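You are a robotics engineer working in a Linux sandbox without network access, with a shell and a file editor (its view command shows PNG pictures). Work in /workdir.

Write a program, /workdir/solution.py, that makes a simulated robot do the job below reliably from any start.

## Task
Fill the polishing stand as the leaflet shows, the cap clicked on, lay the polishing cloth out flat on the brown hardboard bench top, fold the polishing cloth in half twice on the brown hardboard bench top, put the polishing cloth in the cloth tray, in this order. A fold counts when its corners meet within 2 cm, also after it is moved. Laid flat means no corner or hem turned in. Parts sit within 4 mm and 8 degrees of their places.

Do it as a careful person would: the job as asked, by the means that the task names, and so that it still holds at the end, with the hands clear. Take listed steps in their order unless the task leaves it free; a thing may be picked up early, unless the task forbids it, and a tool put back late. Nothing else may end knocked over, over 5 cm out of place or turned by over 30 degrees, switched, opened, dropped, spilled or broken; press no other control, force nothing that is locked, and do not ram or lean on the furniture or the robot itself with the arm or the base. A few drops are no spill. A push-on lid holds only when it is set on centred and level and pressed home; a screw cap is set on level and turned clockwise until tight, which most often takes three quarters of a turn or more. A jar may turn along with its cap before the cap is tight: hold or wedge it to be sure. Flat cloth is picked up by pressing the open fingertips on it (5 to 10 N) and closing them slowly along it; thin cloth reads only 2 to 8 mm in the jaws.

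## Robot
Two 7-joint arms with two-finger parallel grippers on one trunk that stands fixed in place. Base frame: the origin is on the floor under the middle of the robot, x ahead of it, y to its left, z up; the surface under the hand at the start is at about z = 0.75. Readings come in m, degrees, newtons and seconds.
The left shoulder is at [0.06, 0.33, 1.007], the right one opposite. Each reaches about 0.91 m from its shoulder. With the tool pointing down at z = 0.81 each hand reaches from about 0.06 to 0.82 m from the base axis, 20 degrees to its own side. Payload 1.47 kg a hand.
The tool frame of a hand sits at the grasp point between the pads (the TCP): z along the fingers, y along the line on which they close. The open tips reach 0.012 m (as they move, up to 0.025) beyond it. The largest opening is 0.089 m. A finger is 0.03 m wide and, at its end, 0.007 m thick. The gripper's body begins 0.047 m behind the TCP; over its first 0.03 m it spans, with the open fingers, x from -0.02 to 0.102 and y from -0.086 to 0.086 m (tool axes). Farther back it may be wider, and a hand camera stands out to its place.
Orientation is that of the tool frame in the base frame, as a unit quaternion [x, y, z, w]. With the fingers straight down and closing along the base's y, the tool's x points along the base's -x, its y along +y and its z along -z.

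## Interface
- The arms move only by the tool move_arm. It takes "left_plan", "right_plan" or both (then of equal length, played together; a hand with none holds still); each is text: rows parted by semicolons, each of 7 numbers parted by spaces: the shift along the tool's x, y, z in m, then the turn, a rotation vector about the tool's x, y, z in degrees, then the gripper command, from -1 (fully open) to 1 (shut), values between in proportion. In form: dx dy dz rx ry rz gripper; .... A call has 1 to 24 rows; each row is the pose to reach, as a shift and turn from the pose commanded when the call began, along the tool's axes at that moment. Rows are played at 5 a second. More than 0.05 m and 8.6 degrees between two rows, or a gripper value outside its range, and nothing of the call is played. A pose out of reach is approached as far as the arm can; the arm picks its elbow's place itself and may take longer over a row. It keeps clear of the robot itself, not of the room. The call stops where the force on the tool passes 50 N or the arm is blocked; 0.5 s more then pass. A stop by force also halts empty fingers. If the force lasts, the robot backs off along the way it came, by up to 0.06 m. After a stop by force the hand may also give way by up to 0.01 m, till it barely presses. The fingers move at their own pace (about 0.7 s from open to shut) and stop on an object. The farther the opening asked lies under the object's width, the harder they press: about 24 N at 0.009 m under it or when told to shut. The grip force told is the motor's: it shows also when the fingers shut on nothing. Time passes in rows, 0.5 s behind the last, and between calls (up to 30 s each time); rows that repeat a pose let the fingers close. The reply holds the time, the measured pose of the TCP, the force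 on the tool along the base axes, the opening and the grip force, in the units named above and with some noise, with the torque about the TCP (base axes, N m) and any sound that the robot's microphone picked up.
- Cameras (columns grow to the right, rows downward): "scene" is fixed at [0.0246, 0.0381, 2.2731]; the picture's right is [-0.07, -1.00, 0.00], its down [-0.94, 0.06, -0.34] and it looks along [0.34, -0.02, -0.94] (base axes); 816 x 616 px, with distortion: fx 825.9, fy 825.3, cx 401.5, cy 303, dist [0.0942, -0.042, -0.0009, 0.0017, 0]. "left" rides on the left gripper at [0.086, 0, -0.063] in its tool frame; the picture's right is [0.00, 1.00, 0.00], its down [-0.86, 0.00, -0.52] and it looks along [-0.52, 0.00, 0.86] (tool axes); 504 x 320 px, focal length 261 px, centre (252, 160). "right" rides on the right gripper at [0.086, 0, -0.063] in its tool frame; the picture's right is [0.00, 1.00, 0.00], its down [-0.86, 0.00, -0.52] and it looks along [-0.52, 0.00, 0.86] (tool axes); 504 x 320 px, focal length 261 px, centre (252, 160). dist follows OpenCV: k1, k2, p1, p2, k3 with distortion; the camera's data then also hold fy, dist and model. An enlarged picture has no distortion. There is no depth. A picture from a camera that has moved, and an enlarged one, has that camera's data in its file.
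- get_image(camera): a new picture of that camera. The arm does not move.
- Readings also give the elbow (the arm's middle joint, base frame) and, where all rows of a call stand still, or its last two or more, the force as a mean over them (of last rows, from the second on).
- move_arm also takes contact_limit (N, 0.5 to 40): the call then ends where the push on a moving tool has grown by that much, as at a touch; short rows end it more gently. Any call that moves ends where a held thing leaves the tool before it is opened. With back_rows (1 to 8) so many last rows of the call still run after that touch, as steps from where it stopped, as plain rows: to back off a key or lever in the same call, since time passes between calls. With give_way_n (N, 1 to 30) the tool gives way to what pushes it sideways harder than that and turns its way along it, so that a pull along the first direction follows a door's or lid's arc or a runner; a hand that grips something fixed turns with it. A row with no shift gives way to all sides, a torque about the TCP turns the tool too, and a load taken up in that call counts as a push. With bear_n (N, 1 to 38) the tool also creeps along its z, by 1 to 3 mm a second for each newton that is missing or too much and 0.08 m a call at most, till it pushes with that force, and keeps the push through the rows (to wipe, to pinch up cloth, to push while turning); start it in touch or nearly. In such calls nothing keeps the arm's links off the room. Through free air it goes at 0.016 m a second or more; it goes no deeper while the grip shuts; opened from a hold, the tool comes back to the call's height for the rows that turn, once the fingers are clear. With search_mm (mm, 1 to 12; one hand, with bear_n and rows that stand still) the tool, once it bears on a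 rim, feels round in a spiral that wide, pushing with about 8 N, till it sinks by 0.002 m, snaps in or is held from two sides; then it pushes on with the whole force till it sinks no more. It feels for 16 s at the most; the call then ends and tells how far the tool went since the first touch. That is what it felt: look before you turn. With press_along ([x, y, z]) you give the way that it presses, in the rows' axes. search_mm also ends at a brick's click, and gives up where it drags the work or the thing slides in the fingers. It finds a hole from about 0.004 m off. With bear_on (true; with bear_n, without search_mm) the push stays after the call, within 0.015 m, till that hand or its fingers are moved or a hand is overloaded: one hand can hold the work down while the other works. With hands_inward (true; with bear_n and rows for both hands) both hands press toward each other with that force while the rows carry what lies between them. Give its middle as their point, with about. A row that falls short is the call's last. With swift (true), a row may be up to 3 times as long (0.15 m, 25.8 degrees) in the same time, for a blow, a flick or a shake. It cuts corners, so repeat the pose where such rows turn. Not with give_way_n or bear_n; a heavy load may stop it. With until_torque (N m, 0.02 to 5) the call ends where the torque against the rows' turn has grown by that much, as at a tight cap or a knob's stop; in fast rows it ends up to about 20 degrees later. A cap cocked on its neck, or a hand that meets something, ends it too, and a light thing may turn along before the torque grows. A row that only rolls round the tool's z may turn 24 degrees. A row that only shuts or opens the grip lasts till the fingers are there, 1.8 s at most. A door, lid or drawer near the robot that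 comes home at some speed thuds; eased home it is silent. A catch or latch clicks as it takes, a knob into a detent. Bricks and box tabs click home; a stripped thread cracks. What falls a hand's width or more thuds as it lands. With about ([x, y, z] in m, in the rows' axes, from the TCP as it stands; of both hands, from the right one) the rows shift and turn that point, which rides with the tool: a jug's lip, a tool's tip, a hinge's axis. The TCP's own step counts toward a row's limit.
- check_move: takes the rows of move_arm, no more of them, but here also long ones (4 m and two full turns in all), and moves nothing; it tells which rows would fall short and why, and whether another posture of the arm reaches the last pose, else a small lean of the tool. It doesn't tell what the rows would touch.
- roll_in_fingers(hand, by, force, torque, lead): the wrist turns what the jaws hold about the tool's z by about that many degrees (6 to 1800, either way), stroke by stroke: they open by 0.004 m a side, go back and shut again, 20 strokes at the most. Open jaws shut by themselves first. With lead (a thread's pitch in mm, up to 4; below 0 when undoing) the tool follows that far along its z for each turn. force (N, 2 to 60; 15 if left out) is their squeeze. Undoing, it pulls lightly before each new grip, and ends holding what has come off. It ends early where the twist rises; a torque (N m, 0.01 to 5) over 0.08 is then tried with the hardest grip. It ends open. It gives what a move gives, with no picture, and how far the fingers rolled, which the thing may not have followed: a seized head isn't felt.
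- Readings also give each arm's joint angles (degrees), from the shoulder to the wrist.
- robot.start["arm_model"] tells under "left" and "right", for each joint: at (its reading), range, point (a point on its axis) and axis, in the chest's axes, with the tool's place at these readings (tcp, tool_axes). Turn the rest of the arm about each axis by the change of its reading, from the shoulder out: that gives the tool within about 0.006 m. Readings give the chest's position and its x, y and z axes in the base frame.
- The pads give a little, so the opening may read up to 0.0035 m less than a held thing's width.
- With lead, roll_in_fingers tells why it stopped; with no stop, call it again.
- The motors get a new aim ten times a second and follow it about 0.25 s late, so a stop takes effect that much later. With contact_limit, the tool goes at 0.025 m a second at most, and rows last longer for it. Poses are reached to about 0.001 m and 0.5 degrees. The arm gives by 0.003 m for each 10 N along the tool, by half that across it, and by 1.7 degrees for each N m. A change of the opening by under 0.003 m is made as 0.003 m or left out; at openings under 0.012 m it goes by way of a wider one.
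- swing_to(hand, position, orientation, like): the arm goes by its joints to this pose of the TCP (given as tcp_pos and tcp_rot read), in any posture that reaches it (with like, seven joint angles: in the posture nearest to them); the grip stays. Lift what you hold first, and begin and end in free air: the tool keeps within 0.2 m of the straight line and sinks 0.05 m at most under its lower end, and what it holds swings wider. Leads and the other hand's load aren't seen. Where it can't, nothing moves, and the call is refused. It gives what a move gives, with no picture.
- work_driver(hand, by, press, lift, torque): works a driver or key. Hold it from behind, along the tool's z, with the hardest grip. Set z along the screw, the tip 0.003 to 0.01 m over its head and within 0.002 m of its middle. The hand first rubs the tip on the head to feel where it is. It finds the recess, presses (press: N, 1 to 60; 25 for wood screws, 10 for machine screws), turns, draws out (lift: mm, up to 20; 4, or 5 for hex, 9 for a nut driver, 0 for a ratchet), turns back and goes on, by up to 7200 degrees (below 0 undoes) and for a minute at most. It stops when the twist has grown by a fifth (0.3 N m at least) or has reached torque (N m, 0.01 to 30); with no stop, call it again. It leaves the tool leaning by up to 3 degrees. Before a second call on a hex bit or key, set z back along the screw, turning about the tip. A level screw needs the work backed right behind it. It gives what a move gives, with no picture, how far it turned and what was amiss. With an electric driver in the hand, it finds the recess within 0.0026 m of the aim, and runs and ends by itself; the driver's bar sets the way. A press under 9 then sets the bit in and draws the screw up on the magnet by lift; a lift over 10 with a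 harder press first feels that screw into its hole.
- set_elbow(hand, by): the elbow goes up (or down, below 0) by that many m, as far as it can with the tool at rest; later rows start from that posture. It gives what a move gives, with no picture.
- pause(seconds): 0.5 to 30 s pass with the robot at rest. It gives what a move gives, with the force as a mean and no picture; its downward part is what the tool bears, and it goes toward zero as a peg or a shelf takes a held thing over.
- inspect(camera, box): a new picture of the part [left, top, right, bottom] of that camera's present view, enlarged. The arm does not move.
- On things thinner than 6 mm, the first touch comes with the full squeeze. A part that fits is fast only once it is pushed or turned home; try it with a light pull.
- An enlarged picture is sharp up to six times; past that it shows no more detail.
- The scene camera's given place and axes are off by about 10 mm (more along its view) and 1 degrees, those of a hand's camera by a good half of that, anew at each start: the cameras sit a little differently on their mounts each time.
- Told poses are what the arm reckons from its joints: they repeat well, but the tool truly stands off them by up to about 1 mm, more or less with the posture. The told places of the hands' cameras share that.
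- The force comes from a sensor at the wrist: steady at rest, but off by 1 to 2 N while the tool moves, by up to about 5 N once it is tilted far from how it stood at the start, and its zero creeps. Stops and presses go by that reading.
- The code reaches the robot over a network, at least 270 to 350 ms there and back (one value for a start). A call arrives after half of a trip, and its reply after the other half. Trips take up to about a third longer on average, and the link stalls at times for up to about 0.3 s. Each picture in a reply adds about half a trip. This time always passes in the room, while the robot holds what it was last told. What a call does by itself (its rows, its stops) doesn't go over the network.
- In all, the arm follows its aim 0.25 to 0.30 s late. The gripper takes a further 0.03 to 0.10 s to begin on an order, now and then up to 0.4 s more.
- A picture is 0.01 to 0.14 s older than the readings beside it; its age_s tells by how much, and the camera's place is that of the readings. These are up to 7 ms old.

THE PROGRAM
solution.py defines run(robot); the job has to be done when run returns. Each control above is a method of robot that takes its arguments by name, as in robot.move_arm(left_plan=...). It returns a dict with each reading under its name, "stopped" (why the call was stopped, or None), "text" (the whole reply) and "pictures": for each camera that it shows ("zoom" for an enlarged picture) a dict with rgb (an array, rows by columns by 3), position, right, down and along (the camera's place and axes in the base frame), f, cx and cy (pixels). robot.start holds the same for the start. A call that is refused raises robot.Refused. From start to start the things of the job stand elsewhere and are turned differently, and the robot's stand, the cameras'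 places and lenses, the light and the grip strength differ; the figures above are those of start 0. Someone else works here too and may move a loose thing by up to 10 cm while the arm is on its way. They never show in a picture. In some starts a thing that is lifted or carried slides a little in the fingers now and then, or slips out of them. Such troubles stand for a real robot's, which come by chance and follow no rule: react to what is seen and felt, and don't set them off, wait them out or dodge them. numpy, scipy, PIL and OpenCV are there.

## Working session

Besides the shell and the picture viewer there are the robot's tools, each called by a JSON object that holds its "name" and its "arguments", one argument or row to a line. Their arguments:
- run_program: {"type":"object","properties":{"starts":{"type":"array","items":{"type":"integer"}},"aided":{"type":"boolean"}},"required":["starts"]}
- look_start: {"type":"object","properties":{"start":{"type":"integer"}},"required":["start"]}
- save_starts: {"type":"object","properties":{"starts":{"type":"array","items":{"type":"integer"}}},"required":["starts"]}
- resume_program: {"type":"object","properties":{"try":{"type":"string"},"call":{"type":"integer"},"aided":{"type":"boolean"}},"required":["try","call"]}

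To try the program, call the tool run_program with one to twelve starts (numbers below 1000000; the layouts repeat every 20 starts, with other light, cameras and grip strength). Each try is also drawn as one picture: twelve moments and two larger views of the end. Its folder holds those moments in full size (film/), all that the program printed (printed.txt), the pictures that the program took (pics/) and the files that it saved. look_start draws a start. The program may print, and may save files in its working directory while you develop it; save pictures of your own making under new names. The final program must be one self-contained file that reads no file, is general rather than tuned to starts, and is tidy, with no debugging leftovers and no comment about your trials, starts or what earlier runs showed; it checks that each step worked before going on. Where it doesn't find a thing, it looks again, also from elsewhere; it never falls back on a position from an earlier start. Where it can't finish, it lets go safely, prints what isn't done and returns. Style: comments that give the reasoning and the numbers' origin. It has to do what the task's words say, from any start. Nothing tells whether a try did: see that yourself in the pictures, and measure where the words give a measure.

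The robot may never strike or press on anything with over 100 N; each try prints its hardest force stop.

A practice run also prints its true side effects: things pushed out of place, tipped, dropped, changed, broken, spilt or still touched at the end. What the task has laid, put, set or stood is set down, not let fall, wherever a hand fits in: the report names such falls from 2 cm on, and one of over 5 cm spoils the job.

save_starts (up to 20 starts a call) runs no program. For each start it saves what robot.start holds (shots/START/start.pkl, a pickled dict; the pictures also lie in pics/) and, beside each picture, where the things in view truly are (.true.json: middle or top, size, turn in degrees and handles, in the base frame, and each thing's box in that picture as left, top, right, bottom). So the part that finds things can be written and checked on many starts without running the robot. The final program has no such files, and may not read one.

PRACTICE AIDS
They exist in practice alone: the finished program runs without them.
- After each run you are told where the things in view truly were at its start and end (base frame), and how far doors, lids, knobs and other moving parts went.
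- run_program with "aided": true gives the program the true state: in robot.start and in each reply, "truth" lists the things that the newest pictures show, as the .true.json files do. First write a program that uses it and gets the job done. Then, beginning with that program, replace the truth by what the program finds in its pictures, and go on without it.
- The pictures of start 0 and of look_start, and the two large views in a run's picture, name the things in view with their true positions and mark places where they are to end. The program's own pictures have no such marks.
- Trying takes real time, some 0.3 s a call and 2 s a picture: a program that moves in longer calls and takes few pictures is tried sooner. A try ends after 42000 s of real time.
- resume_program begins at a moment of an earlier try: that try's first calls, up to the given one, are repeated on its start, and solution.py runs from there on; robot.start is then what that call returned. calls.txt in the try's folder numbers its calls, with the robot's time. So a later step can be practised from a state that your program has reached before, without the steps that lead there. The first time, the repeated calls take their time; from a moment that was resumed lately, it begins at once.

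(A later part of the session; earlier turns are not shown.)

```bash
cd /workdir && cat src/76_stow.py src/90_run.py exp/lib3.py exp/lib4.py exp/lib5.py exp/m4.py exp/w2.py dev/g.sh dev/cl.sh dev/debug.py dev/build.py
```

```text
# ----------------------------------------------------------------------------
# Putting the cloth in the tray
# ----------------------------------------------------------------------------

TENT_INSET = 0.025      # so far from its tip a corner just fits between the open fingers
TENT_PRESS = 4.0        # N, to keep the fingertips on the bench so that the bottom layer cannot slip under them
HALF_DIAGONAL = 0.113   # of the folded cloth
TOW_HEIGHT = 0.075      # the cloth then slopes down from the fingers over the tray's wall


class Stower:
    """Tows the folded cloth into the tray by its heart, the corner where the two creases meet.

    The fingers stand on either side of that corner and squeeze it up into a small tent. That
    takes all layers and draws each alike; a grip on one side would shift them on each other.
    """

    def __init__(self, place):
        self.place, self.hands, self.rig, self.z = place, place.hands, place.rig, place.z
        self.arm = place.right

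    def put_away(self, outline, heart):
        """Put the cloth, whose heart points about to `heart`, in the tray; False if it does not lie folded in there."""
        place = self.place
        place.look_at_tray()
        for _ in range(4):
            if place.beyond_tray(outline.middle) > 0.04:
                toward = unit(place.tray.T[:2, 3] - place.site)
                outline, side = place.align(outline, spun(heart, 45), spun(toward, 45), place.site)
                heart = spun(side, -45)
                if not outline.is_folded(2):
                    return False
            heart = self.stow(outline, heart)
            outline = place.look_at_tray()
            if outline.whole and place.beyond_tray(outline.points).max() < 0.006:
                return outline.is_folded(2)
            if not outline.whole or place.beyond_tray(outline.middle) > 0.04:
                outline = place.look()
        return False

    def trail(self, start, out):
        """Places, headings and heights for fingertips that tow the cloth in along a diagonal of the tray."""
        tray = self.place.tray.T
        centre, middle = tray[:2, 3], start - (HALF_DIAGONAL - TENT_INSET) * out
        axis = max((direction(heading(tray[:, 0]) + 45 + 90 * k) for k in range(4)),
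                   key=lambda axis: axis @ (centre - middle + 0.05 * out))
        goal = centre + (HALF_DIAGONAL - TENT_INSET) * axis
        far = np.linalg.norm(goal - start)
        # A trailer lags behind a turn, so the way overdoes it.
        gate = goal - min(0.55 * far, 0.2) * spun(axis, 0.5 * wrap(heading(axis) - heading(out)))
        share = np.linspace(0, 1, 200)[:, None]
        handles = [start, start + 0.15 * far * out, gate, gate, goal]
        path = sum(math.comb(4, k) * share ** k * (1 - share) ** (4 - k) * handle for k, handle in enumerate(handles))
        # The cloth follows like a trailer, and the hand turns with it.
        axle, way = start - 0.11 * out, []
        for xy in path:
            axle = xy + 0.11 * unit(axle - xy)
            way.append((xy, heading(xy - axle), min(TOW_HEIGHT, TRAY_FLOOR + 0.003 + min(
                1.2 * np.linalg.norm(xy - start), 0.6 * np.linalg.norm(goal - xy)))))
        return way[7::8]

    def pose(self, xy, R, height, opening):
        """The pose that has the lowest edge of the fingertips at a height over a place."""
        p, R = self.arm.leaning(at(xy, self.z + height), R, opening)
        return at(p, self.z + height - lowest(finger_boxes(opening), at(p, 0), R)), R

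    def stow(self, outline, heart):
        """One attempt; returns the way that the heart points after it."""
        rig, arm, hands = self.rig, self.arm, self.hands
        out = spun(outline.axes(spun(heart, 45))[1], -45)
        start = max(outline.box, key=lambda xy: xy @ out) - TENT_INSET * out
        way = self.trail(start, out)
        spin = min((0, 180), key=lambda spin: max(abs(wrap(yaw + spin - arm.azimuth(xy))) for xy, yaw, _ in way))
        yaw = arm.azimuth(start) + wrap(heading(out) + spin - arm.azimuth(start))
        pitch = next(hands.pitches_for(arm, start, yaw, OPEN), None)
        log("  stow spin", spin, "pitch", pitch, "turn %.0f" % wrap(way[-1][1] - heading(out)))  #D
        if pitch is None:
            return out
        rig.park(self.place.left)
        rig.travel({arm: (*self.pose(start, tool(yaw, pitch), POISED, OPEN), OPEN)}, self.z + CROSSING, ROW_STEP)
        if self.place.in_place(outline, {arm: start}) and hands.land({arm: start}, TENT_PRESS):
            rig.follow({arm: [(None, None, opening) for opening in [*np.linspace(OPEN, 0, 12)[1:], 0, 0]]},
                       onward=True, bear_n=TENT_PRESS)
            log("   tent w %.1f" % (1000 * arm.width))  #D
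            for first in range(0, len(way), 5):
                part = way[first:first + 5]
                # Should the tray have been moved, the last part of the way may come down on its wall.
                care = {"contact_limit": 6} if part[-1] is way[-1] else {}
                if arm.width < ONE_LAYER or rig.follow(
                        {arm: [(*self.pose(xy, tool(yaw + spin), height, 0.0), 0.0) for xy, yaw, height in part]},
                        0.012, onward=True, **care):
                    log("   tow ends", first, "w %.1f" % (1000 * arm.width))  #D
                    break
                out = direction(part[2][1])
        # The tent must have room to sink, or it would cling to the fingers.
        opening = next((wide for wide in (0.06, 0.05, 0.04, 0.03) if hands.room(arm.p, arm.R, wide) > 0.004), 0.02)
        hands.withdraw([arm], opening)
        return out
# ----------------------------------------------------------------------------
# The job
# ----------------------------------------------------------------------------

STEPS = ["filling the stand", "laying the cloth flat", "folding it twice", "putting it in the tray"]


class Job:
    """The steps in their order; `done` counts those that have been seen to have worked."""

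    def __init__(self, robot):
        self.rig, self.bench = Rig(robot), Bench()
        self.done = 0

    def fill_stand(self):
        """Returns the kit with all parts in the stand."""
        rig = self.rig
        rig.swing(rig.right, at(rig.right.shoulder + [0.29, -0.02], 1.1), tool(0))
        kit = Kit(rig, self.bench)
        kit.begin()
        Filler(kit).fill()
        self.done = 1
        return kit

    def do_cloth(self, kit):
        """Lay out, fold and put away; a fold that is or comes undone is begun again from the flat cloth."""
        place = Workplace(self.rig, self.bench, kit.stand, kit.rigid())
        place.begin()
        spreader, folder, stower = Spreader(place), Folder(place), Stower(place)
        for _ in range(5):
            self.done = 1
            outline = spreader.flatten()
            self.done = 2
            folded = folder.once(outline)
            folded = folded and folder.again(*folded)
            if folded:
                self.done = 3
                if stower.put_away(*folded):
                    self.done = 4
                    return
        raise Trouble("the cloth does not stay folded")

    def clear_hands(self):
        """Set down whatever a hand still holds, and take both up out of the way."""
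        rig = self.rig
        for arm in rig.arms:
            if arm.grip < 0.002 < arm.width:
                rig.go(arm, at(arm.p, self.bench.z), step=0.005, contact_limit=3)
                rig.set_grip(arm, min(arm.width + 0.02, OPEN), 2)
            rig.go(arm, arm.drawn_in(at(arm.p, max(arm.p[2], self.bench.z + 0.2)), arm.R), step=0.02)
        for arm in rig.arms:
            rig.park(arm)


def run(robot):
    job = Job(robot)
    try:
        job.do_cloth(job.fill_stand())
    except (Trouble, robot.Refused) as trouble:
        print("Stopped because %s. Not done: %s." % (trouble, ", ".join(STEPS[job.done:])))
    job.clear_hands()
def clear_parts(rig,kit):
    """experiment only: move the parts near the cloth to the far left"""
    L=rig.left; z=kit.z; s=kit.stand.T[:2,3]; b=s+[0.065,-0.335]; filler=Filler(kit)
    P=sorted([t for t in kit.loose if t.T[1,3]-b[1]<0.27],key=lambda t:-t.shape.height)
    for t in P:
        g=filler.plain_grasp(t) if kit.stands(t) else filler.righting_grasp(t)
        if g is None: continue
        p,R=split(t.T@g.pose); opening=g.opening
        free=[b+[x,y] for y in np.arange(0.58,0.3,-0.02) for x in np.arange(-0.1,-0.31,-0.02)]
        free=[q for q in free if min(np.linalg.norm(q-o.T[:2,3]) for o in kit.loose)>0.075 and np.linalg.norm(kit.stand.cloud[:,:2]-q,axis=1).min()>0.06 and np.linalg.norm(q-L.shoulder)>0.27]
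        q=free[0] if free else b+[0.15,0.6]
        rig.travel({L:(p+0.06*UP,R,opening)},z+0.15,0.048); rig.go(L,p,step=0.01); rig.set_grip(L,0)
        d=at(q-t.T[:2,3],0); R2=R if L.reaches(p+d,R) else tool(0)
        rig.travel({L:(p+d+0.04*UP,R2,None)},z+0.17,0.048); rig.go(L,p+d+0.002*UP,step=0.008); rig.set_grip(L,t.shape.width+0.012)
        rig.go(L,at(L.p,z+0.16),step=0.03); t.T=frame(d)@t.T
    log('cleared',len(P),rig.reply['clock'])
class Watch:
    n=0; tag='heap'; C=None; open=0
def true_cloth():
    c=[t for q in REC[-2:] for t in q['truth'] if t['name']=='polishing cloth']
    return c[0] if c else None
def watch(s,o):
    REC[-1]['tag']=Watch.tag; REC[-1]['site']=s.site; REC[-1]['z']=s.z; Watch.n+=1; c=true_cloth()
    ch=Chart(o.middle-0.23,o.middle+0.23,0.001); v=o.views[-1]; pts=ch.points(s.z+0.002)
    im=v.sample(v.rgb,pts)[...,::-1].copy()
    cv2.polylines(im,[ch.pixel(o.points).round().astype(np.int32)],True,(255,0,0),1)
    F=lambda a:' '.join('%.0f'%(1000*x) for x in a)
    if o.share>0.05:
        for k in o.corners: cv2.circle(im,tuple(ch.pixel(k.xy).astype(int).tolist()),7,(0,0,255),2 if k.flaw<1.6 else 1)
        log('LOOK',Watch.tag,'t=%.0f n=%d r=%.0f'%(s.rig.reply['clock'],s.rig.robot.n,(time.time()-T0)/60),'area %.3f'%(o.area/SIDE**2),'sides',F(o.sides),'diag',F(o.diagonals),'box',F(o.axes(X)[2:]),'wav',F([o.waviness]),'whole',o.whole,'flat',o.is_flat(0.007),'flaws',*['%.1f'%k.flaw for k in o.corners if k.flaw<3])
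    if c:
        C=np.array(c['own_corners']); Watch.C=C; D=lambda i,j:np.linalg.norm(C[i]-C[j]); Watch.open=c['lies_open']
        for q in C: cv2.circle(im,tuple(ch.pixel(q).astype(int).tolist()),3,(0,160,0),-1)
        log('  TRUE open',c['lies_open'],'top %.0f'%(1000*c['top_z']-750),'sides',F([D(i,(i+1)%4) for i in range(4)]),'diag',F([D(0,2),D(1,3)]),'at',((C-at(o.middle,0.75))*1000).round().astype(int).tolist())
    cv2.imwrite('top_%02d_%s.png'%(Watch.n,Watch.tag),im[::-1,::-1]); dump('rec',REC); Watch.tag='again'
    return o
T0=time.time()
_look=Workplace.look; _lat=Workplace.look_at_tray
Workplace.look=lambda s,*a:watch(s,_look(s,*a))
def watched_tray(s):
    o=_lat(s)
    if Watch.tag=='stow': watch(s,o); log('  beyond tray %.1f'%(1000*s.beyond_tray(o.points).max()))
    return o
Workplace.look_at_tray=watched_tray
def tagged(cls,name):
    f=getattr(cls,name)
    def g(s,*a,**k):
        Watch.tag=name; return f(s,*a,**k)
    setattr(cls,name,g)
for _c,_n in((Spreader,'spread'),(Spreader,'gather'),(Spreader,'pull'),(Spreader,'brush'),(Workplace,'swivel'),(Folder,'drape'),(Folder,'carry'),(Stower,'stow')): tagged(_c,_n)
SHOTS=[]
def snap(rig,arm,tag):
    im=rig.robot.inspect(camera=arm.name,box=[152,160,352,315])['pictures']['zoom']['rgb']
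    cv2.imwrite('z_%02d_%02d_%s.png'%(Watch.n,len(SHOTS),tag),cv2.resize(np.ascontiguousarray(im[...,::-1]),(360,279),interpolation=cv2.INTER_AREA)); SHOTS.append(tag)
def cloth_only(rig):
    rig.swing(rig.right,np.array([0.35,-0.35,1.10]),tool(0,0))
    bench=Bench(); kit=Kit(rig,bench); kit.begin(); clear_parts(rig,kit)
    c=Workplace(rig,bench,kit.stand,np.concatenate([kit.stand.cloud,moved(kit.stand.T@frame(at(RING,0.02)),BOTTLE.cloud),bench.leaflet]))
    c.begin(); return c
def resumed(robot,key):
    """experiment only: the cloth's worker as it was in an earlier try"""
    resume_start(robot)
    if 'chest position' not in robot.start: robot.start['chest position']=[0,0,1.007]
    s=pickle.load(open('/workdir/dev/state/%s.pkl'%key,'rb')); robot=record(robot); rig=Rig(robot)
    for a in rig.arms: a.mount=s['mount'][a.name]; a.bench=s['col'][a.name]; a.grip=a.width
    bench=Bench(); vars(bench).update(s['bench']); stand=Thing(STAND,s['stand'])
    c=Workplace(rig,bench,stand,np.concatenate([stand.cloud,moved(stand.T@frame(at(RING,0.02)),BOTTLE.cloud),bench.leaflet]))
    global find_fixture
    keep=find_fixture; find_fixture=lambda *a:(s['tray'],1.0); c.find_tray([]); find_fixture=keep; c.site=s['site']
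    return c
def zoom(rig,arm,point,tag,size=0.05):
    """enlarged picture round a place, and the true corners"""
    place=arm.p+arm.R@CAMERA_PLACE; q=(np.asarray(point)-place)@(arm.R@CAMERA_AXES); u,v=261*q[:2]/q[2]+[252,160]; h=max(30,261*size/q[2])
    u,v=np.clip(u,h,503-h),np.clip(v,min(h,159),319-min(h,159))
    r=rig.robot.inspect(camera=arm.name,box=[int(u-h),max(0,int(v-0.75*h)),int(u+h),min(319,int(v+0.75*h))])
    cv2.imwrite('z_%02d_%s.png'%(len(SHOTS),tag),cv2.resize(np.ascontiguousarray(r['pictures']['zoom']['rgb'][...,::-1]),(440,330),interpolation=cv2.INTER_AREA)); SHOTS.append(tag)
    t=truth(r,'polishing cloth')
    if t: log('   T',tag,((np.array(t[0]['own_corners'])-[0,0,0.75])*1000).round().astype(int).tolist(),'top',t[0]['top_z'])
def corners_now(rig,tag,arm=None):
    r=rig.robot.inspect(camera='scene',box=[250,100,560,400]) if arm is None else rig.robot.get_image(camera=arm.name)
    t=truth(r,'polishing cloth')
    if t: log('   T',tag,((np.array(t[0]['own_corners'])-[0,0,0.75])*1000).round().astype(int).tolist(),'top',t[0]['top_z'])
    return np.array(t[0]['own_corners']) if t else None
_watch=watch
def watch(s,o):
    tag=Watch.tag; _watch(s,o); Watch.o=o
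    if Watch.C is not None and o.share<0.7:
        C=Watch.C; log('   G',tag,'xy',np.round(1000*np.sort(spatial.distance.pdist(C[:,:2]))),((C-at(C.mean(0) if o.share<0.35 else o.middle,0.75))*1000).round().astype(int).tolist(),'box',np.round(1000*np.array(o.axes(X)[2:])))
    return o
def end_zoom(c,o,tag='end'):
    rig=c.rig; v=o.views[0]; uv=v.project([at(p,c.z) for p in o.box]); lo,hi=uv.min(0)-8,uv.max(0)+8
    pic=rig.robot.inspect(camera='left',box=[int(max(0,lo[0])),int(max(0,lo[1])),int(min(503,hi[0])),int(min(319,hi[1]))])['pictures']['zoom']
    im=np.ascontiguousarray(pic['rgb'][...,::-1]); k=400/max(im.shape[:2])
    cv2.imwrite('z_%02d_%s.png'%(len(SHOTS),tag),cv2.resize(im,None,fx=k,fy=k,interpolation=cv2.INTER_AREA)); SHOTS.append(tag)
SPY=1
def fold_spy(s,tag,arm,o,goal,ahead):
    if not SPY: return
    r=s.rig.robot.get_image(camera=arm.name); t=truth(r,'polishing cloth')
    if t:
        C=np.array(t[0]['own_corners']); A=np.array([ahead,left_of(ahead)])
        log('   T',tag,'w %.1f'%(1000*arm.width),'tip',np.round(1000*A@(arm.tip[:2]-goal)),np.c_[1000*(C[:,:2]-goal)@A.T,1000*C[:,2]-750].round().astype(int).tolist())
    if tag!='down': cv2.imwrite('z_%02d_%s.png'%(len(SHOTS),tag),r['pictures'][arm.name]['rgb'][...,::-1]); SHOTS.append(tag)
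Folder.spy=fold_spy
def pop_variant():
    L=open('/workdir/dev/queue.txt').read().strip().split('\n'); open('/workdir/dev/queue.txt','w').write('\n'.join(L[1:])+'\n'); log('VARIANT',L[0]); return eval('dict(%s)'%L[0])
def run(robot):
    import traceback
    try:
        v=pop_variant(); g=v.get; globals().update(g('set',{}))
        c=resumed(robot,g('key','061_110')); o=c.look(); f=Folder(c); crease=g('crease',1)*X; heart=None
        for op in g('ops'):
            if op=='one': o,crease=f.once(o)
            if op=='two':
                r=f.again(o,crease,g('senses',(1,-1))); end_zoom(c,Watch.o)
                if not r: break
                o,heart=r
            if op=='stow': log('PUT',Stower(c).put_away(o,heart))
    except Exception: log(traceback.format_exc())
class Late(Exception): pass
class Limit: minutes=55
_play=Rig.play
def timed_play(s,*a,**k):
    if time.time()-T0>60*Limit.minutes and not Limit.busy: raise Late()
    return _play(s,*a,**k)
Limit.busy=False
Rig.play=timed_play
def true_parts(tag):
    seen={}
    for q in REC[-10:]:
        for t in q['truth']:
            if any(w in t['name'] for w in('bar','wheel','alloy','cap')): seen[t['name'],tuple(t['centre'])]=t
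    log('  TRUTH',tag,[(t['name'][-5:],t['centre'],t.get('tilt')) for t in seen.values() if t.get('tilt',0)>3 or t['foot_top_z'][0]<0.756])
def sabotage(kind,share):
    low=Filler.low_way; left=[1]
    def low_way(s,thing,hold,p,R):
        keep=Filler.skirting
        if left and kind in thing.shape.name: Filler.skirting=lambda s,w,p:w
        rows=low(s,thing,hold,p,R); Filler.skirting=keep
        if left and kind in thing.shape.name:
            left.pop(); k=max(2,int(share*len(rows))); log('  SABOTAGE',thing.shape.name,k,len(rows),rows[k-1][0])
            rows=rows[:k]+[(a,b,thing.shape.width+0.012) for a,b,_ in rows[k:k+3]]
        return rows
    Filler.low_way=low_way
def busy(cls,name):
    f=getattr(cls,name)
    def g(s,*a,**k):
        Limit.busy=True
        try: return f(s,*a,**k)
        finally: Limit.busy=False
    setattr(cls,name,g)
for _c,_n in((Spreader,'spread'),(Spreader,'gather'),(Workplace,'swivel'),(Folder,'drape'),(Folder,'carry'),(Stower,'stow')): busy(_c,_n)
def hems(c,o,tag):
    """enlarged views of the folded cloth from both cameras, with the truth"""
    rig=c.rig; out=[]
    for a in rig.arms:
        v=o.views[rig.arms.index(a)]; uv=v.project([at(p,c.z) for p in o.box]); lo,hi=uv.min(0)-8,uv.max(0)+8
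        pic=rig.robot.inspect(camera=a.name,box=[int(max(0,lo[0])),int(max(0,lo[1])),int(min(503,hi[0])),int(min(319,hi[1]))])['pictures']['zoom']
        out.append(dict(pic=pic,mount=a.mount,bench=a.bench))
    dump('hem_%02d_%s'%(Watch.n,tag),dict(views=out,z=c.z,C=Watch.C,box=o.box,points=o.points))
_watch=watch
def watch(s,o):
    tag=Watch.tag; _watch(s,o)
    if Watch.C is not None and tag in('fold','swivel','stow'):
        D=np.sort(spatial.distance.pdist(Watch.C))*1000
        log('  GAPS',tag,'half',o.is_folded(1),'quarter',o.is_folded(2),D.round())
        if tag!='stow' and o.share<0.62: hems(s,o,tag)
    return o
def run(robot):
    import traceback
    n=start_no(robot); job=Job(record(robot)); rig=job.rig; kits=[]
    _b=Kit.begin
    def begin(s): kits.append(s); _b(s)
    Kit.begin=begin
    _s=Kit.survey
    def survey(s,turned):
        log('SURVEY t=%.0f'%rig.reply['clock']); _s(s,turned); true_parts('survey'); dump('rec',REC)
    Kit.survey=survey
    if n in SAB: sabotage(*SAB[n])
    try:
        try:
            job.fill_stand(); log('FILLED t=%.0f r=%.0f'%(rig.reply['clock'],(time.time()-T0)/60))
        except Exception:
            log(traceback.format_exc()); Limit.minutes=70
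            rig.set_grip(rig.left,min(OPEN,rig.left.width+0.02)); rig.go(rig.left,at(rig.left.p,0.95),step=0.02); clear_parts(rig,kits[0])
        dump('rec',REC); Limit.minutes=LIMIT
        job.do_cloth(kits[0]); log('DONE')
    except Exception:
        log(traceback.format_exc())
    Limit.minutes=999; job.clear_hands()
    log('end',job.done,rig.reply['clock'],'cpu %.0f real %.0f'%(time.process_time(),(time.time()-T0)/60)); dump('rec',REC)
LIMIT=75
SAB={}
for r in "$@"; do cut -c1-190 /workdir/runs/${r}_*/log.txt | grep -E "VARIANT|   G|pinch l|carry |short|   T |Trace|Error|beyond|line|SHORT|PUT|no way|SCAN|STOP" | grep -v -E "G heap|^LOOK" | sed -E 's/ t=[0-9]+ n=[0-9]+//; s/whole.*//; s/, /,/g'; done
# compact cloth log: dev/cl.sh run start...
r=$1; shift
for s in "$@"; do echo; echo "=== $s"; sed -n '/FILLED/,$p' /workdir/runs/${r}_start$s/log.txt | grep -E "FILLED|^LOOK|GAPS (fold|stow)|DONE|Error|Late$|Trouble|^end|tow ends|no way|STOP.*force" | sed -E 's/ t=[0-9]+ n=[0-9]+ r=[0-9]+//; s/whole True //; s/flaws.*//; s/diag [0-9 ]+//; s/sides [0-9 ]+//; s/half.*\[/[/; s/flat False//; s/area //; s/ +GAPS [a-z]+//; s/LOOK //; s/^spread ([0-9.]{4}).*/s\1/; s/^(swivel|again) ([0-9.]{4}).*/\1/; s/no way to /NO /; s/ +/ /g' | tr '\n' '|'; done; echo
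import pickle, os, time
np.set_printoptions(precision=4, suppress=True, linewidth=200)
def dump(name, obj):
    pickle.dump(obj, open(name + '.pkl', 'wb'))
def truth(reply, name):
    return [t for t in reply.get('truth', []) if t['name'] == name]
def show(arm, tag=''):
    print(tag, arm.name, 'p', arm.p, 'yaw %.1f' % heading(arm.R[:, 0]), 'z', arm.R[:, 2], 'w %.4f' % arm.width, 'F', arm.force, 'q', arm.joints)
class Timed:
    def __init__(s, robot): s.r=robot; s.start=robot.start; s.Refused=robot.Refused; s.log=[]; s.clock=0
    def __getattr__(s, n):
        f=getattr(s.r,n)
        def g(**k):
            t=time.time(); r=f(**k); c=r.get('clock',s.clock)
            s.log.append((n,round(time.time()-t,1),round(c-s.clock,1))); s.clock=c
            return r
        return g
_log = open('log.txt', 'w')
def log(*a):
    print(*a, file=_log); _log.flush()
def show(arm, tag=''):
    log(tag, arm.name, 'p', arm.p, 'yaw %.1f' % heading(arm.R[:, 0]), 'w %.4f' % arm.width, 'F', arm.force, 'q', arm.joints.round().astype(int))
def resume_start(robot):
    """a resumed program's start lacks the arm model"""
    if 'arm_model' not in robot.start:
        robot.start['arm_model'] = pickle.load(open('/workdir/shots/0/start.pkl', 'rb'))['arm_model']
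        if 'left_tcp_pos' not in robot.start:
            robot.start.update(robot.pause(seconds=0.5))
def cloth_truth(robot, tag, camera='scene'):
    r = robot.get_image(camera=camera); c = truth(r, 'polishing cloth')
    if c: log(tag, 'own', c[0]['own_corners'], 'open', c[0]['lies_open'], 'top', c[0]['top_z'], {k:v for k,v in c[0].items() if k not in ('own_corners','lies_open','top_z','name','corners')})
    return (c[0] if c else None), r

REC=[]
def record(robot):
    """keep every picture with the truth beside it; log stops"""
    look, play = Rig.look, Rig.play
    class Tap:
        def __init__(s): s.start=robot.start; s.Refused=robot.Refused; s.n=0; s.last=None
        def __getattr__(s, name):
            f=getattr(robot,name)
            def g(**k):
                try: r=f(**k)
                except robot.Refused as e:
                    log('   REFUSED',name,e); raise
                s.n+=1; s.last=r
                if r.get('stopped') and 'contact_limit' not in k and 'search_mm' not in k: log('   STOP call',s.n,r['stopped'][:110])
                if 'heard' in r.get('text',''): log('   HEARD call',s.n,r.get('heard'),[l for l in r['text'].split('\n') if 'heard' in l])
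                return r
            return g
    tap=Tap()
    def look2(rig, arm):
        v=look(rig,arm); r=tap.last
        REC.append(dict(n=tap.n,arm=arm.name,pic=r['pictures'][arm.name],w=arm.width,truth=r.get('truth',[]),mount=arm.mount.copy(),bench=arm.bench))
        return v
    Rig.look=look2
    return tap

START_NO={(0.444, 0.3534): 0, (0.4466, 0.2643): 1, (0.3981, 0.3147): 2, (0.4156, 0.4625): 3, (0.2696, 0.6718): 4, (0.382, 0.2616): 5, (0.3504, 0.4794): 6, (0.4366, 0.459): 7, (0.3668, 0.4252): 8, (0.4635, 0.4424): 9, (0.4086, 0.2178): 10, (0.3868, 0.2539): 11, (0.4096, 0.4556): 12, (0.3576, 0.2939): 13, (0.3585, 0.293): 14, (0.4745, 0.3374): 15, (0.4254, 0.4139): 16, (0.4508, 0.2736): 17, (0.4539, 0.4523): 18, (0.3817, 0.262): 19}
KNOWN={9: ([0.0035, -0.0018, 0.0229, -0.0064, 0.0025, -0.0015], [0.0024, 0.0001, 0.0194, -0.0029, 0.0046, 0.0081], [0.5843, 0.4941, 0.7499]), 8: ([0.0027, -0.0024, 0.0037, 0.0023, -0.0011, -0.0001], [0.0043, 0.0018, 0.005, -0.0115, 0.0068, 0.0024], [0.635, 0.5453, 0.7493]), 7: ([-0.0069, 0.0035, -0.004, -0.0045, -0.0096, 0.0035], [-0.0011, -0.0082, -0.0055, 0.008, -0.0088, 0.0033], [0.5349, 0.5437, 0.7496]), 1: ([0.0038, -0.0044, 0.0007, -0.0043, 0.0072, 0.0057], [0.0012, -0.0053, 0.0081, 0.0004, 0.0001, -0.0174], [0.5834, 0.3451, 0.7503]), 0: ([0.0001, 0.004, -0.0035, -0.0121, 0.0007, -0.0014], [-0.0038, 0.0015, 0.0036, 0.0011, -0.0076, 0.0024], [0.5847, 0.3448, 0.7503]), 5: ([-0.0018, -0.0022, 0.0058, 0.0114, 0.0087, 0.0011], [-0.0042, 0.0005, 0.0047, 0.002, 0.0036, 0.0105], [0.5856, 0.3452, 0.7506]), 2: ([0.0001, -0.0001, 0.0092, 0.0046, -0.0127, -0.0071], [0.0027, 0.0049, 0.0024, -0.0055, -0.0057, 0.003], [0.5341, 0.3951, 0.7504]), 11: ([0.0013, -0.001, 0.0083, 0.0016, -0.0007, -0.0066], [0.0041, -0.0022, -0.0041, -0.0076,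 -0.0023, 0.0016], [0.634, 0.3455, 0.7501]), 4: ([-0.0006, 0.0042, 0.0036, 0.0008, 0.0077, 0.0074], [-0.0035, -0.0016, -0.002, -0.001, -0.0031, 0.0107], [0.6362, 0.394, 0.7498]), 10: ([-0.0005, 0.0011, 0.0034, 0.0008, -0.006, -0.0057], [-0.0009, 0.0022, 0.0077, 0.0023, 0.0063, 0.0046], [0.6351, 0.3458, 0.7503]), 6: ([0.0034, -0.003, -0.0003, 0.0078, 0.011, -0.0148], [-0.0006, -0.0074, 0.0115, -0.0095, -0.0021, -0.0025], [0.6358, 0.5457, 0.7504]), 12: ([0.0015, 0.0035, 0.0174, -0.0057, 0.0011, 0.0021], [-0.0002, -0.001, -0.0016, -0.0039, 0.0112, -0.0158], [0.5848, 0.4443, 0.7506])}
def start_no(robot):
    p=np.array(robot.start['left_tcp_pos'][:2]); return min(START_NO.items(),key=lambda e:np.linalg.norm(p-e[0]))[1]
"""build.py [exp/file.py ...]: join the sources (and an experiment) into solution.py; lines ending in #D are for experiments only"""
import sys,glob,re
parts=[open(f).read().strip('\n') for f in sorted(glob.glob('/workdir/src/*.py'))]
if len(sys.argv)>1:
    parts.append(open('/workdir/dev/debug.py').read())
    parts+= [open(f).read() for f in sys.argv[1:]]
else:
    parts=['\n'.join(l for l in p.split('\n') if not l.rstrip().endswith('#D')) for p in parts]
open('/workdir/solution.py','w').write('\n\n\n'.join(parts).rstrip('\n')+'\n')
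compile(open('/workdir/solution.py').read(),'solution.py','exec')
```

```bash
cd /workdir && cat src/10_motion.py
```

```text
import copy
import itertools
import math
import re
from functools import cached_property

import cv2
import numpy as np
from scipy import ndimage, optimize, spatial
from scipy.spatial.transform import Rotation

# ----------------------------------------------------------------------------
# Motion
# ----------------------------------------------------------------------------

OPEN = 0.089            # largest opening of a gripper, m
FINGER_HALF = 0.015     # half a finger's width
ROW_STEP = 0.048        # just under the 0.05 m that a row may travel
ROW_TURN = 8.3          # just under the 8.6 degrees that a row may turn
MAX_ROWS = 24
CAMERA_LEAN = 31.1      # a hand camera looks this many degrees off the fingers
STRAIGHT = 40           # with the elbow bent by fewer degrees the arm is as good as straight
SHORT = "an arm fell short"
X, Y = np.eye(2)
UP = np.array([0.0, 0.0, 1.0])


class Trouble(Exception):
    """A step did not work; the message says which."""


def tip_reach(opening):
    """How far the fingertips stand beyond the TCP.

    The fingers ride on 0.055 m links, which gives the 0.012 m (open) to
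    0.025 m that the robot's description states.
    """
    return math.sqrt(0.055 ** 2 - (opening / 2 - 0.009) ** 2) - 0.030


def finger_boxes(opening):
    """The fingers as boxes (low, high) in the tool frame, measured from a side view.

    A finger is 0.007 m thick over its last 0.011 m and 0.012 m up to 0.04 m
    from its tip; above that its links flare outward.
    """
    tip, half, boxes = tip_reach(opening), opening / 2, []
    for low, high, inner, outer in ((0.0, 0.011, 0.0, 0.007), (0.011, 0.040, 0.0, 0.012),
                                    (0.040, 0.047, -0.004, 0.021), (0.047, 0.054, -0.008, 0.033),
                                    (0.054, 0.075, -0.008, 0.048)):
        for side in (-1, 1):
            y = sorted((side * (half + inner), side * (half + outer)))
            boxes.append(([-0.016, y[0], tip - high], [0.016, y[1], tip - low]))
    return boxes


def hand_boxes(opening):
    """Fingers with their links, palm, camera and wrist as boxes, from the description and side views."""
    links = min(opening / 2 + 0.048, 0.086)
    return finger_boxes(opening) + [([-0.022, -links, -0.11], [0.022, links, -0.05]),
                                    ([-0.02, -0.05, -0.077], [0.05, 0.05, -0.047]),
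                                    ([0.05, -0.045, -0.115], [0.105, 0.045, -0.047]),
                                    ([-0.05, -0.055, -0.25], [0.055, 0.055, -0.077])]


def clearance(boxes, p, R, points):
    """The least distance from boxes that ride with the tool to points in the room."""
    local = (points - p) @ R
    local = local[np.abs(local[:, :2]).max(axis=1) < 0.14]
    if not len(local):
        return 0.03
    return min(np.linalg.norm(np.maximum(np.maximum(low - local, local - high), 0), axis=1).min()
               for low, high in boxes)


def lowest(boxes, p, R):
    """The height of the lowest corner of boxes that ride with the tool."""
    return p[2] + min(np.minimum(R[2] * low, R[2] * high).sum() for low, high in boxes)


def box_corners(low, high):
    return np.array(list(itertools.product(*zip(low, high))), float)


def wrap(angle, period=360.0):
    """The equivalent of an angle in degrees that lies nearest to zero."""
    return (angle + period / 2) % period - period / 2


def heading(v):
    return math.degrees(math.atan2(v[1], v[0]))


def direction(angle):
    return np.array([math.cos(math.radians(angle)), math.sin(math.radians(angle))])


def left_of(v):
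    return np.array([-v[1], v[0]])


def spun(v, angle):
    return v[0] * direction(angle) + v[1] * direction(angle + 90)


def at(xy, z):
    return np.array([xy[0], xy[1], z], float)


def unit(v):
    return np.asarray(v, float) / max(np.linalg.norm(v), 1e-12)


def turn(axis, degrees):
    return Rotation.from_rotvec(unit(axis) * math.radians(degrees)).as_matrix()


def tool(yaw, pitch=0.0, roll=0.0):
    """Tool axes with the fingers down and the camera on the side `yaw`.

    A positive pitch swings the fingertips toward the camera's side, so that
    the camera looks straight down at CAMERA_LEAN; roll swings them along y.
    """
    c, s = direction(yaw)
    down = np.array([[c, s, 0.0], [s, -c, 0.0], [0.0, 0.0, -1.0]])
    return down @ turn([0, 1, 0], pitch) @ turn([1, 0, 0], roll)


def frame(p, R=None):
    T = np.eye(4)
    T[:3, 3] = p
    if R is not None:
        T[:3, :3] = R
    return T


def split(T):
    return T[:3, 3], T[:3, :3]


def moved(T, points):
    return np.asarray(points, float) @ T[:3, :3].T + T[:3, 3]


def rotvec(matrix):
    return np.degrees(Rotation.from_matrix(matrix).as_rotvec())


class Arm:
    """What is known of one arm: its last readings and its kinematics."""

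    def __init__(self, name, model, chest):
        self.name = name
        self.model = model
        self.chest = chest
        self.shoulder = (chest + model["point"][0])[:2]
        self.limits = np.array(model["range"])
        self.grip = OPEN                   # the opening last asked for
        self.mount = np.zeros(6)           # correction of the camera's told pose
        self.bench = None                  # the bench's colour in this camera

    def read(self, reply):
        key = self.name + "_"
        if key + "tcp_pos" not in reply:
            return
        self.p = np.array(reply[key + "tcp_pos"], float)
        self.R = Rotation.from_quat(reply[key + "tcp_rot"]).as_matrix()
        self.force = np.array(reply[key + "wrist_force"], float)
        self.width = float(reply[key + "width"])
        self.joints = np.array(reply[key + "joint angles"], float)

    @property
    def pose(self):
        return frame(self.p, self.R)

    @property
    def tip(self):
        return self.p + tip_reach(self.width) * self.R[:, 2]

    def azimuth(self, xy):
        return heading(np.asarray(xy)[:2] - self.shoulder)

    def twist(self, p, R):
        """How far the camera's side is turned from the outward direction; the last joint ends near 180."""
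        return wrap(heading(R[:, 0]) - self.azimuth(p))

    def reaches(self, p, R):
        return abs(self.twist(p, R)) < 150 and self.posture(p, R) is not None

    def drawn_in(self, p, R):
        """A place on the way, drawn toward the shoulder if need be: high up the arm reaches less far."""
        out = at(p[:2] - self.shoulder, 0)
        while np.linalg.norm(out) > 0.5 and not self.bends(at(self.shoulder, p[2]) + out, R):
            out -= 0.01 * unit(out)
        return at(self.shoulder, p[2]) + out if np.linalg.norm(out) > 0.5 else p

    def bends(self, p, R):
        """Whether a pose is reached with some bend left in the elbow."""
        q = self.posture(p, R)
        return q is not None and q[3] > STRAIGHT

    def leaning(self, tip, R, opening=0.0, most=60):
        """The pose that brings the fingertips to `tip`, leaning from R no more than reach calls for."""
        axis = at(direction(self.azimuth(tip) - 90), 0)
        sense = 1 if np.linalg.norm(tip[:2] - self.shoulder) > 0.4 else -1
        for lean in range(0, most + 1, 3):
            axes = turn(axis, sense * lean) @ R
            p = tip - tip_reach(opening) * axes[:, 2]
            if self.bends(p, axes):
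                break
        return p, axes

    def spheres(self, p, R, opening):
        """Middles and radii of spheres that cover the arm and hand at a pose; None if it is out of reach."""
        q = self.posture(p, R)
        if q is None:
            return None
        _, _, points, axes = self.forward(q)
        shoulder, elbow, wrist = points[1], points[3], points[4]
        forearm = wrist + axes[4] * ((elbow - wrist) @ axes[4])
        hand = moved(frame(p, R), [[0, 0, -0.25], [0, 0, -0.07], [0.05, 0, -0.09], [0.086, 0, -0.07],
                                   [0, opening / 2 + 0.02, -0.045], [0, -opening / 2 - 0.02, -0.045],
                                   [0, opening / 2, 0], [0, -opening / 2, 0]])
        links = ((shoulder, elbow, 0.07), (forearm, wrist, 0.055), (wrist, hand[0], 0.055), (hand[0], hand[1], 0.047),
                 (hand[2], hand[3], 0.033), (hand[4], hand[5], 0.028), (hand[6], hand[7], 0.019))
        return np.concatenate([np.c_[np.linspace(a, b, 8), np.full(8, radius)] for a, b, radius in links])

    def passes(self, p, R, points):
        """Whether a pose is in reach with the arm's links clear of some points."""
        if not self.reaches(p, R):
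            return False
        links = self.spheres(p, R, OPEN)[:24]
        return (spatial.distance.cdist(links[:, :3], points[::7]) - links[:, 3:]).min(initial=1.0) > 0.015

    def route(self, p, R, spacing=0.09, least=1):
        """Poses on the way to a goal that neither wind up the wrist nor graze the shoulder."""
        twists = self.twist(self.p, self.R), self.twist(p, R)
        leans = [turn(UP, -heading(axes[:, 0])) @ axes for axes in (self.R, R)]
        lean = Rotation.from_matrix(leans[0].T @ leans[1]).as_rotvec()
        # Six degrees of turn count like 0.01 m of way.
        turning = abs(twists[1] - twists[0]) + np.degrees(np.linalg.norm(lean))
        count = max(least, math.ceil(max(np.linalg.norm(p - self.p), turning / 600) / spacing))
        nearest = min(0.24, *(np.linalg.norm(end[:2] - self.shoulder) for end in (self.p, p)))
        poses = []
        for s in np.arange(1, count + 1) / count:
            place = self.p + s * (p - self.p)
            out = place[:2] - self.shoulder
            place[:2] = self.shoulder + unit(out) * max(np.linalg.norm(out), nearest)
            yaw = self.azimuth(place) + twists[0] + s * (twists[1] - twists[0])
            poses.append((place, turn(UP, yaw) @ leans[0] @ Rotation.from_rotvec(s * lean).as_matrix()))
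        return poses

    def forward(self, joints):
        """Tool place and axes, and each joint's point and axis, at these angles."""
        R, t, points, axes = np.eye(3), np.zeros(3), [], []
        for q, q0, point, axis in zip(joints, self.model["at"], self.model["point"], self.model["axis"]):
            points.append(R @ point + t + self.chest)
            axes.append(R @ unit(axis))
            step = turn(axis, q - q0)
            t = t + R @ (point - step @ point)
            R = R @ step
        return (R @ self.model["tcp"] + t + self.chest, R @ np.array(self.model["tool_axes"]).T,
                np.array(points), np.array(axes))

    def posture(self, p, R):
        """Joint angles for a pose with the elbow above the arm's plane, or None."""
        sense = np.sign(self.model["axis"][0][2])
        azimuth = self.azimuth(p)
        q = np.array([sense * azimuth, 5.0, 0.0, 100.0, 0.0, 75.0,
                      sense * wrap(azimuth - heading(R[:, 0] + 1e-3 * R[:, 2]))])
        free = [0, 1, 3, 4, 5, 6]
        for _ in range(60):
            place, axes_now, points, axes = self.forward(q)
            error = np.r_[p - place, 0.3 * np.radians(rotvec(R @ axes_now.T))]
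            if np.linalg.norm(error) < 1e-3:
                inside = np.all((q > self.limits[:, 0] + 3) & (q < self.limits[:, 1] - 3))
                return q if inside else None
            J = np.vstack([np.cross(axes, place - points).T, 0.3 * axes.T])[:, free]
            step = np.degrees(np.linalg.solve(J.T @ J + 1e-4 * np.eye(6), J.T @ error))
            q[free] += step / max(1.0, np.abs(step).max() / 20)
        return None


class Rig:
    """The robot, with moves given as poses in the base frame."""

    def __init__(self, robot):
        self.robot = robot
        start = robot.start
        chest = np.array(start["chest position"], float)
        self.left = Arm("left", start["arm_model"]["left"], chest)
        self.right = Arm("right", start["arm_model"]["right"], chest)
        self.arms = (self.left, self.right)
        self.snapped = False               # whether something has been heard to snap home
        self.note(start)

    def note(self, reply):
        self.reply = reply
        self.snapped |= "snap" in str(reply.get("heard"))
        for arm in self.arms:
            arm.read(reply)
        return reply

    def other(self, arm):
        return self.right if arm is self.left else self.left

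    def play(self, plans, **options):
        """Play {arm: [(place, axes, opening), ...]} row by row.

        Returns why it stopped, if it did, and the number of rows behind it.
        """
        count = len(next(iter(plans.values())))
        for first in range(0, count, MAX_ROWS):
            texts, done = {}, min(first + MAX_ROWS, count)
            for arm, rows in plans.items():
                texts[arm.name + "_plan"] = "; ".join(
                    " ".join("%.5f" % x for x in (*arm.R.T @ (p - arm.p), *rotvec(arm.R.T @ R), 1 - 2 * opening / OPEN))
                    for p, R, opening in rows[first:done])
            try:
                stop = self.note(self.robot.move_arm(**texts, **options))["stopped"]
            except self.robot.Refused:
                return SHORT, first
            # A hand that bears on something finds its own height.
            astray = max(np.linalg.norm((rows[done - 1][0] - arm.p)[:2 if "bear_n" in options else 3])
                         for arm, rows in plans.items())
            if not stop and astray > 0.012:
                log("   SHORT %.3f" % astray, [l for l in self.reply["text"].split("\n") if "row" in l])  #D
                stop = SHORT
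            row = re.search(r"row (\d+)", self.reply["text"]) if stop else None
            done = min(first + int(row.group(1)), done) if row else done
            for arm, rows in plans.items():
                arm.grip = rows[done - 1][2]
            if stop:
                return stop, done
        return None, count

    def rows(self, paths, step):
        """Cut {arm: [(place, axes, opening), ...]} into rows, the arms in step; None keeps what went before."""
        last = {arm: (arm.p, arm.R, arm.grip) for arm in paths}
        plans = {arm: [] for arm in paths}
        for k in range(max(len(path) for path in paths.values())):
            goal, rows = {}, 1
            for arm, path in paths.items():
                point = path[k] if k < len(path) else (None, None, None)
                goal[arm] = [old if new is None else new for old, new in zip(last[arm], point)]
                rows = max(rows, math.ceil(np.linalg.norm(goal[arm][0] - last[arm][0]) / min(step, ROW_STEP) - 1e-6),
                           math.ceil(np.linalg.norm(rotvec(last[arm][1].T @ goal[arm][1])) / (ROW_TURN - 1)))
            for arm in paths:
                (p0, R0, w0), (p1, R1, w1) = last[arm], goal[arm]
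                swing = Rotation.from_matrix(R0.T @ R1).as_rotvec()
                for s in np.arange(1, rows + 1) / rows:
                    plans[arm].append((p0 + s * (p1 - p0), R0 @ Rotation.from_rotvec(s * swing).as_matrix(),
                                       w0 + s * (w1 - w0)))
                last[arm] = goal[arm]
        return plans

    def follow(self, paths, step=0.04, onward=False, **options):
        """Move along paths; returns why that ended early, if it did.

        `step` is the length of a row, so five times it is the speed. An arm that
        has fallen behind is sent on from where it is. Cloth that settles in the
        fingers stops the robot as if it had lost its load; `onward` goes on after that too.
        """
        for _ in range(5):
            plans = self.rows(paths, step)
            stop, done = self.play(plans, **options)
            if not (stop == SHORT or onward and "left the tool" in (stop or "")):
                break
            paths = {arm: rows[min(done, len(rows) - 1):] for arm, rows in plans.items()}
        return stop

    def stay(self, arms, rows, **options):
        return self.follow({arm: [(None, None, None)] * rows for arm in arms}, **options)

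    def go(self, arm, p=None, R=None, width=None, step=0.04, **options):
        return self.follow({arm: [(p, R, width)]}, step, **options)

    def travel(self, goals, height=0.0, step=0.04):
        """Rise to `height` if lower, cross over and come down to {arm: (place, axes, opening)}.

        Returns what went amiss, if anything.
        """
        count = max(len(arm.route(p, R)) for arm, (p, R, _) in goals.items())
        paths = {}
        for arm, (p, R, width) in goals.items():
            top = max(height, min(arm.p[2], p[2]))
            paths[arm] = [(arm.drawn_in(at(place, max(place[2], top)), axes), axes, width if k else None)
                          for k, (place, axes) in enumerate([(arm.p, arm.R)] + arm.route(p, R, least=count))]
            paths[arm].append((p, None, None))
        stop = self.follow(paths, step)
        # Where an arm lags or has been loaded, a second, short move takes up the rest.
        if not stop and any(np.linalg.norm(arm.p - goal[0]) > 0.002 for arm, goal in goals.items()):
            stop = self.follow({arm: [goal] for arm, goal in goals.items()}, step)
        return stop

    def set_grip(self, arm, width, rows=1, **options):
        widths = np.linspace(arm.grip, width, rows + 1)[1:]
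        return self.follow({arm: [(None, None, w) for w in widths]}, **options)

    def swing(self, arm, p, R):
        """Go by the joints into the plain elbow-up posture; False if the robot refuses."""
        like = arm.posture(p, R)
        if like is None:
            return False
        try:
            self.note(self.robot.swing_to(hand=arm.name, position=[float(x) for x in p],
                                          orientation=[float(x) for x in Rotation.from_matrix(R).as_quat()],
                                          like=[float(x) for x in like]))
        except self.robot.Refused:
            return False
        return True

    def unwind(self, arm):
        """Rows let the elbow wander; once it is far round, swing back to the plain posture up high."""
        if abs(arm.joints[2]) > 75 or abs(arm.joints[4]) > 120:
            xy = arm.shoulder + [0.36, 0.0]
            self.travel({arm: (at(xy, 1.08), arm.R, None)}, 1.08)
            self.swing(arm, at(xy, 1.09), tool(0))

    def park(self, arm):
        """Hold a hand high up before its shoulder, out of the other's way."""
        p = at(arm.shoulder * [1, 1.35] + [0.32, 0.0], 1.08)
        if self.travel({arm: (p, tool(0), OPEN)}, p[2], ROW_STEP):
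            self.swing(arm, p, tool(0))

    def views_from(self, arm, poses, height):
        views = []
        for p, R in poses:
            self.travel({arm: (p, R, OPEN)}, height, ROW_STEP)
            views.append(self.look(arm))
        return views

    def pause(self, seconds=0.5):
        self.note(self.robot.pause(seconds=seconds))

    def look(self, arm):
        picture = self.robot.get_image(camera=arm.name)["pictures"][arm.name]
        view = View(picture, arm.mount, arm.width, arm.bench)
        if arm.bench is None:
            arm.bench = view.bench
        return view
```

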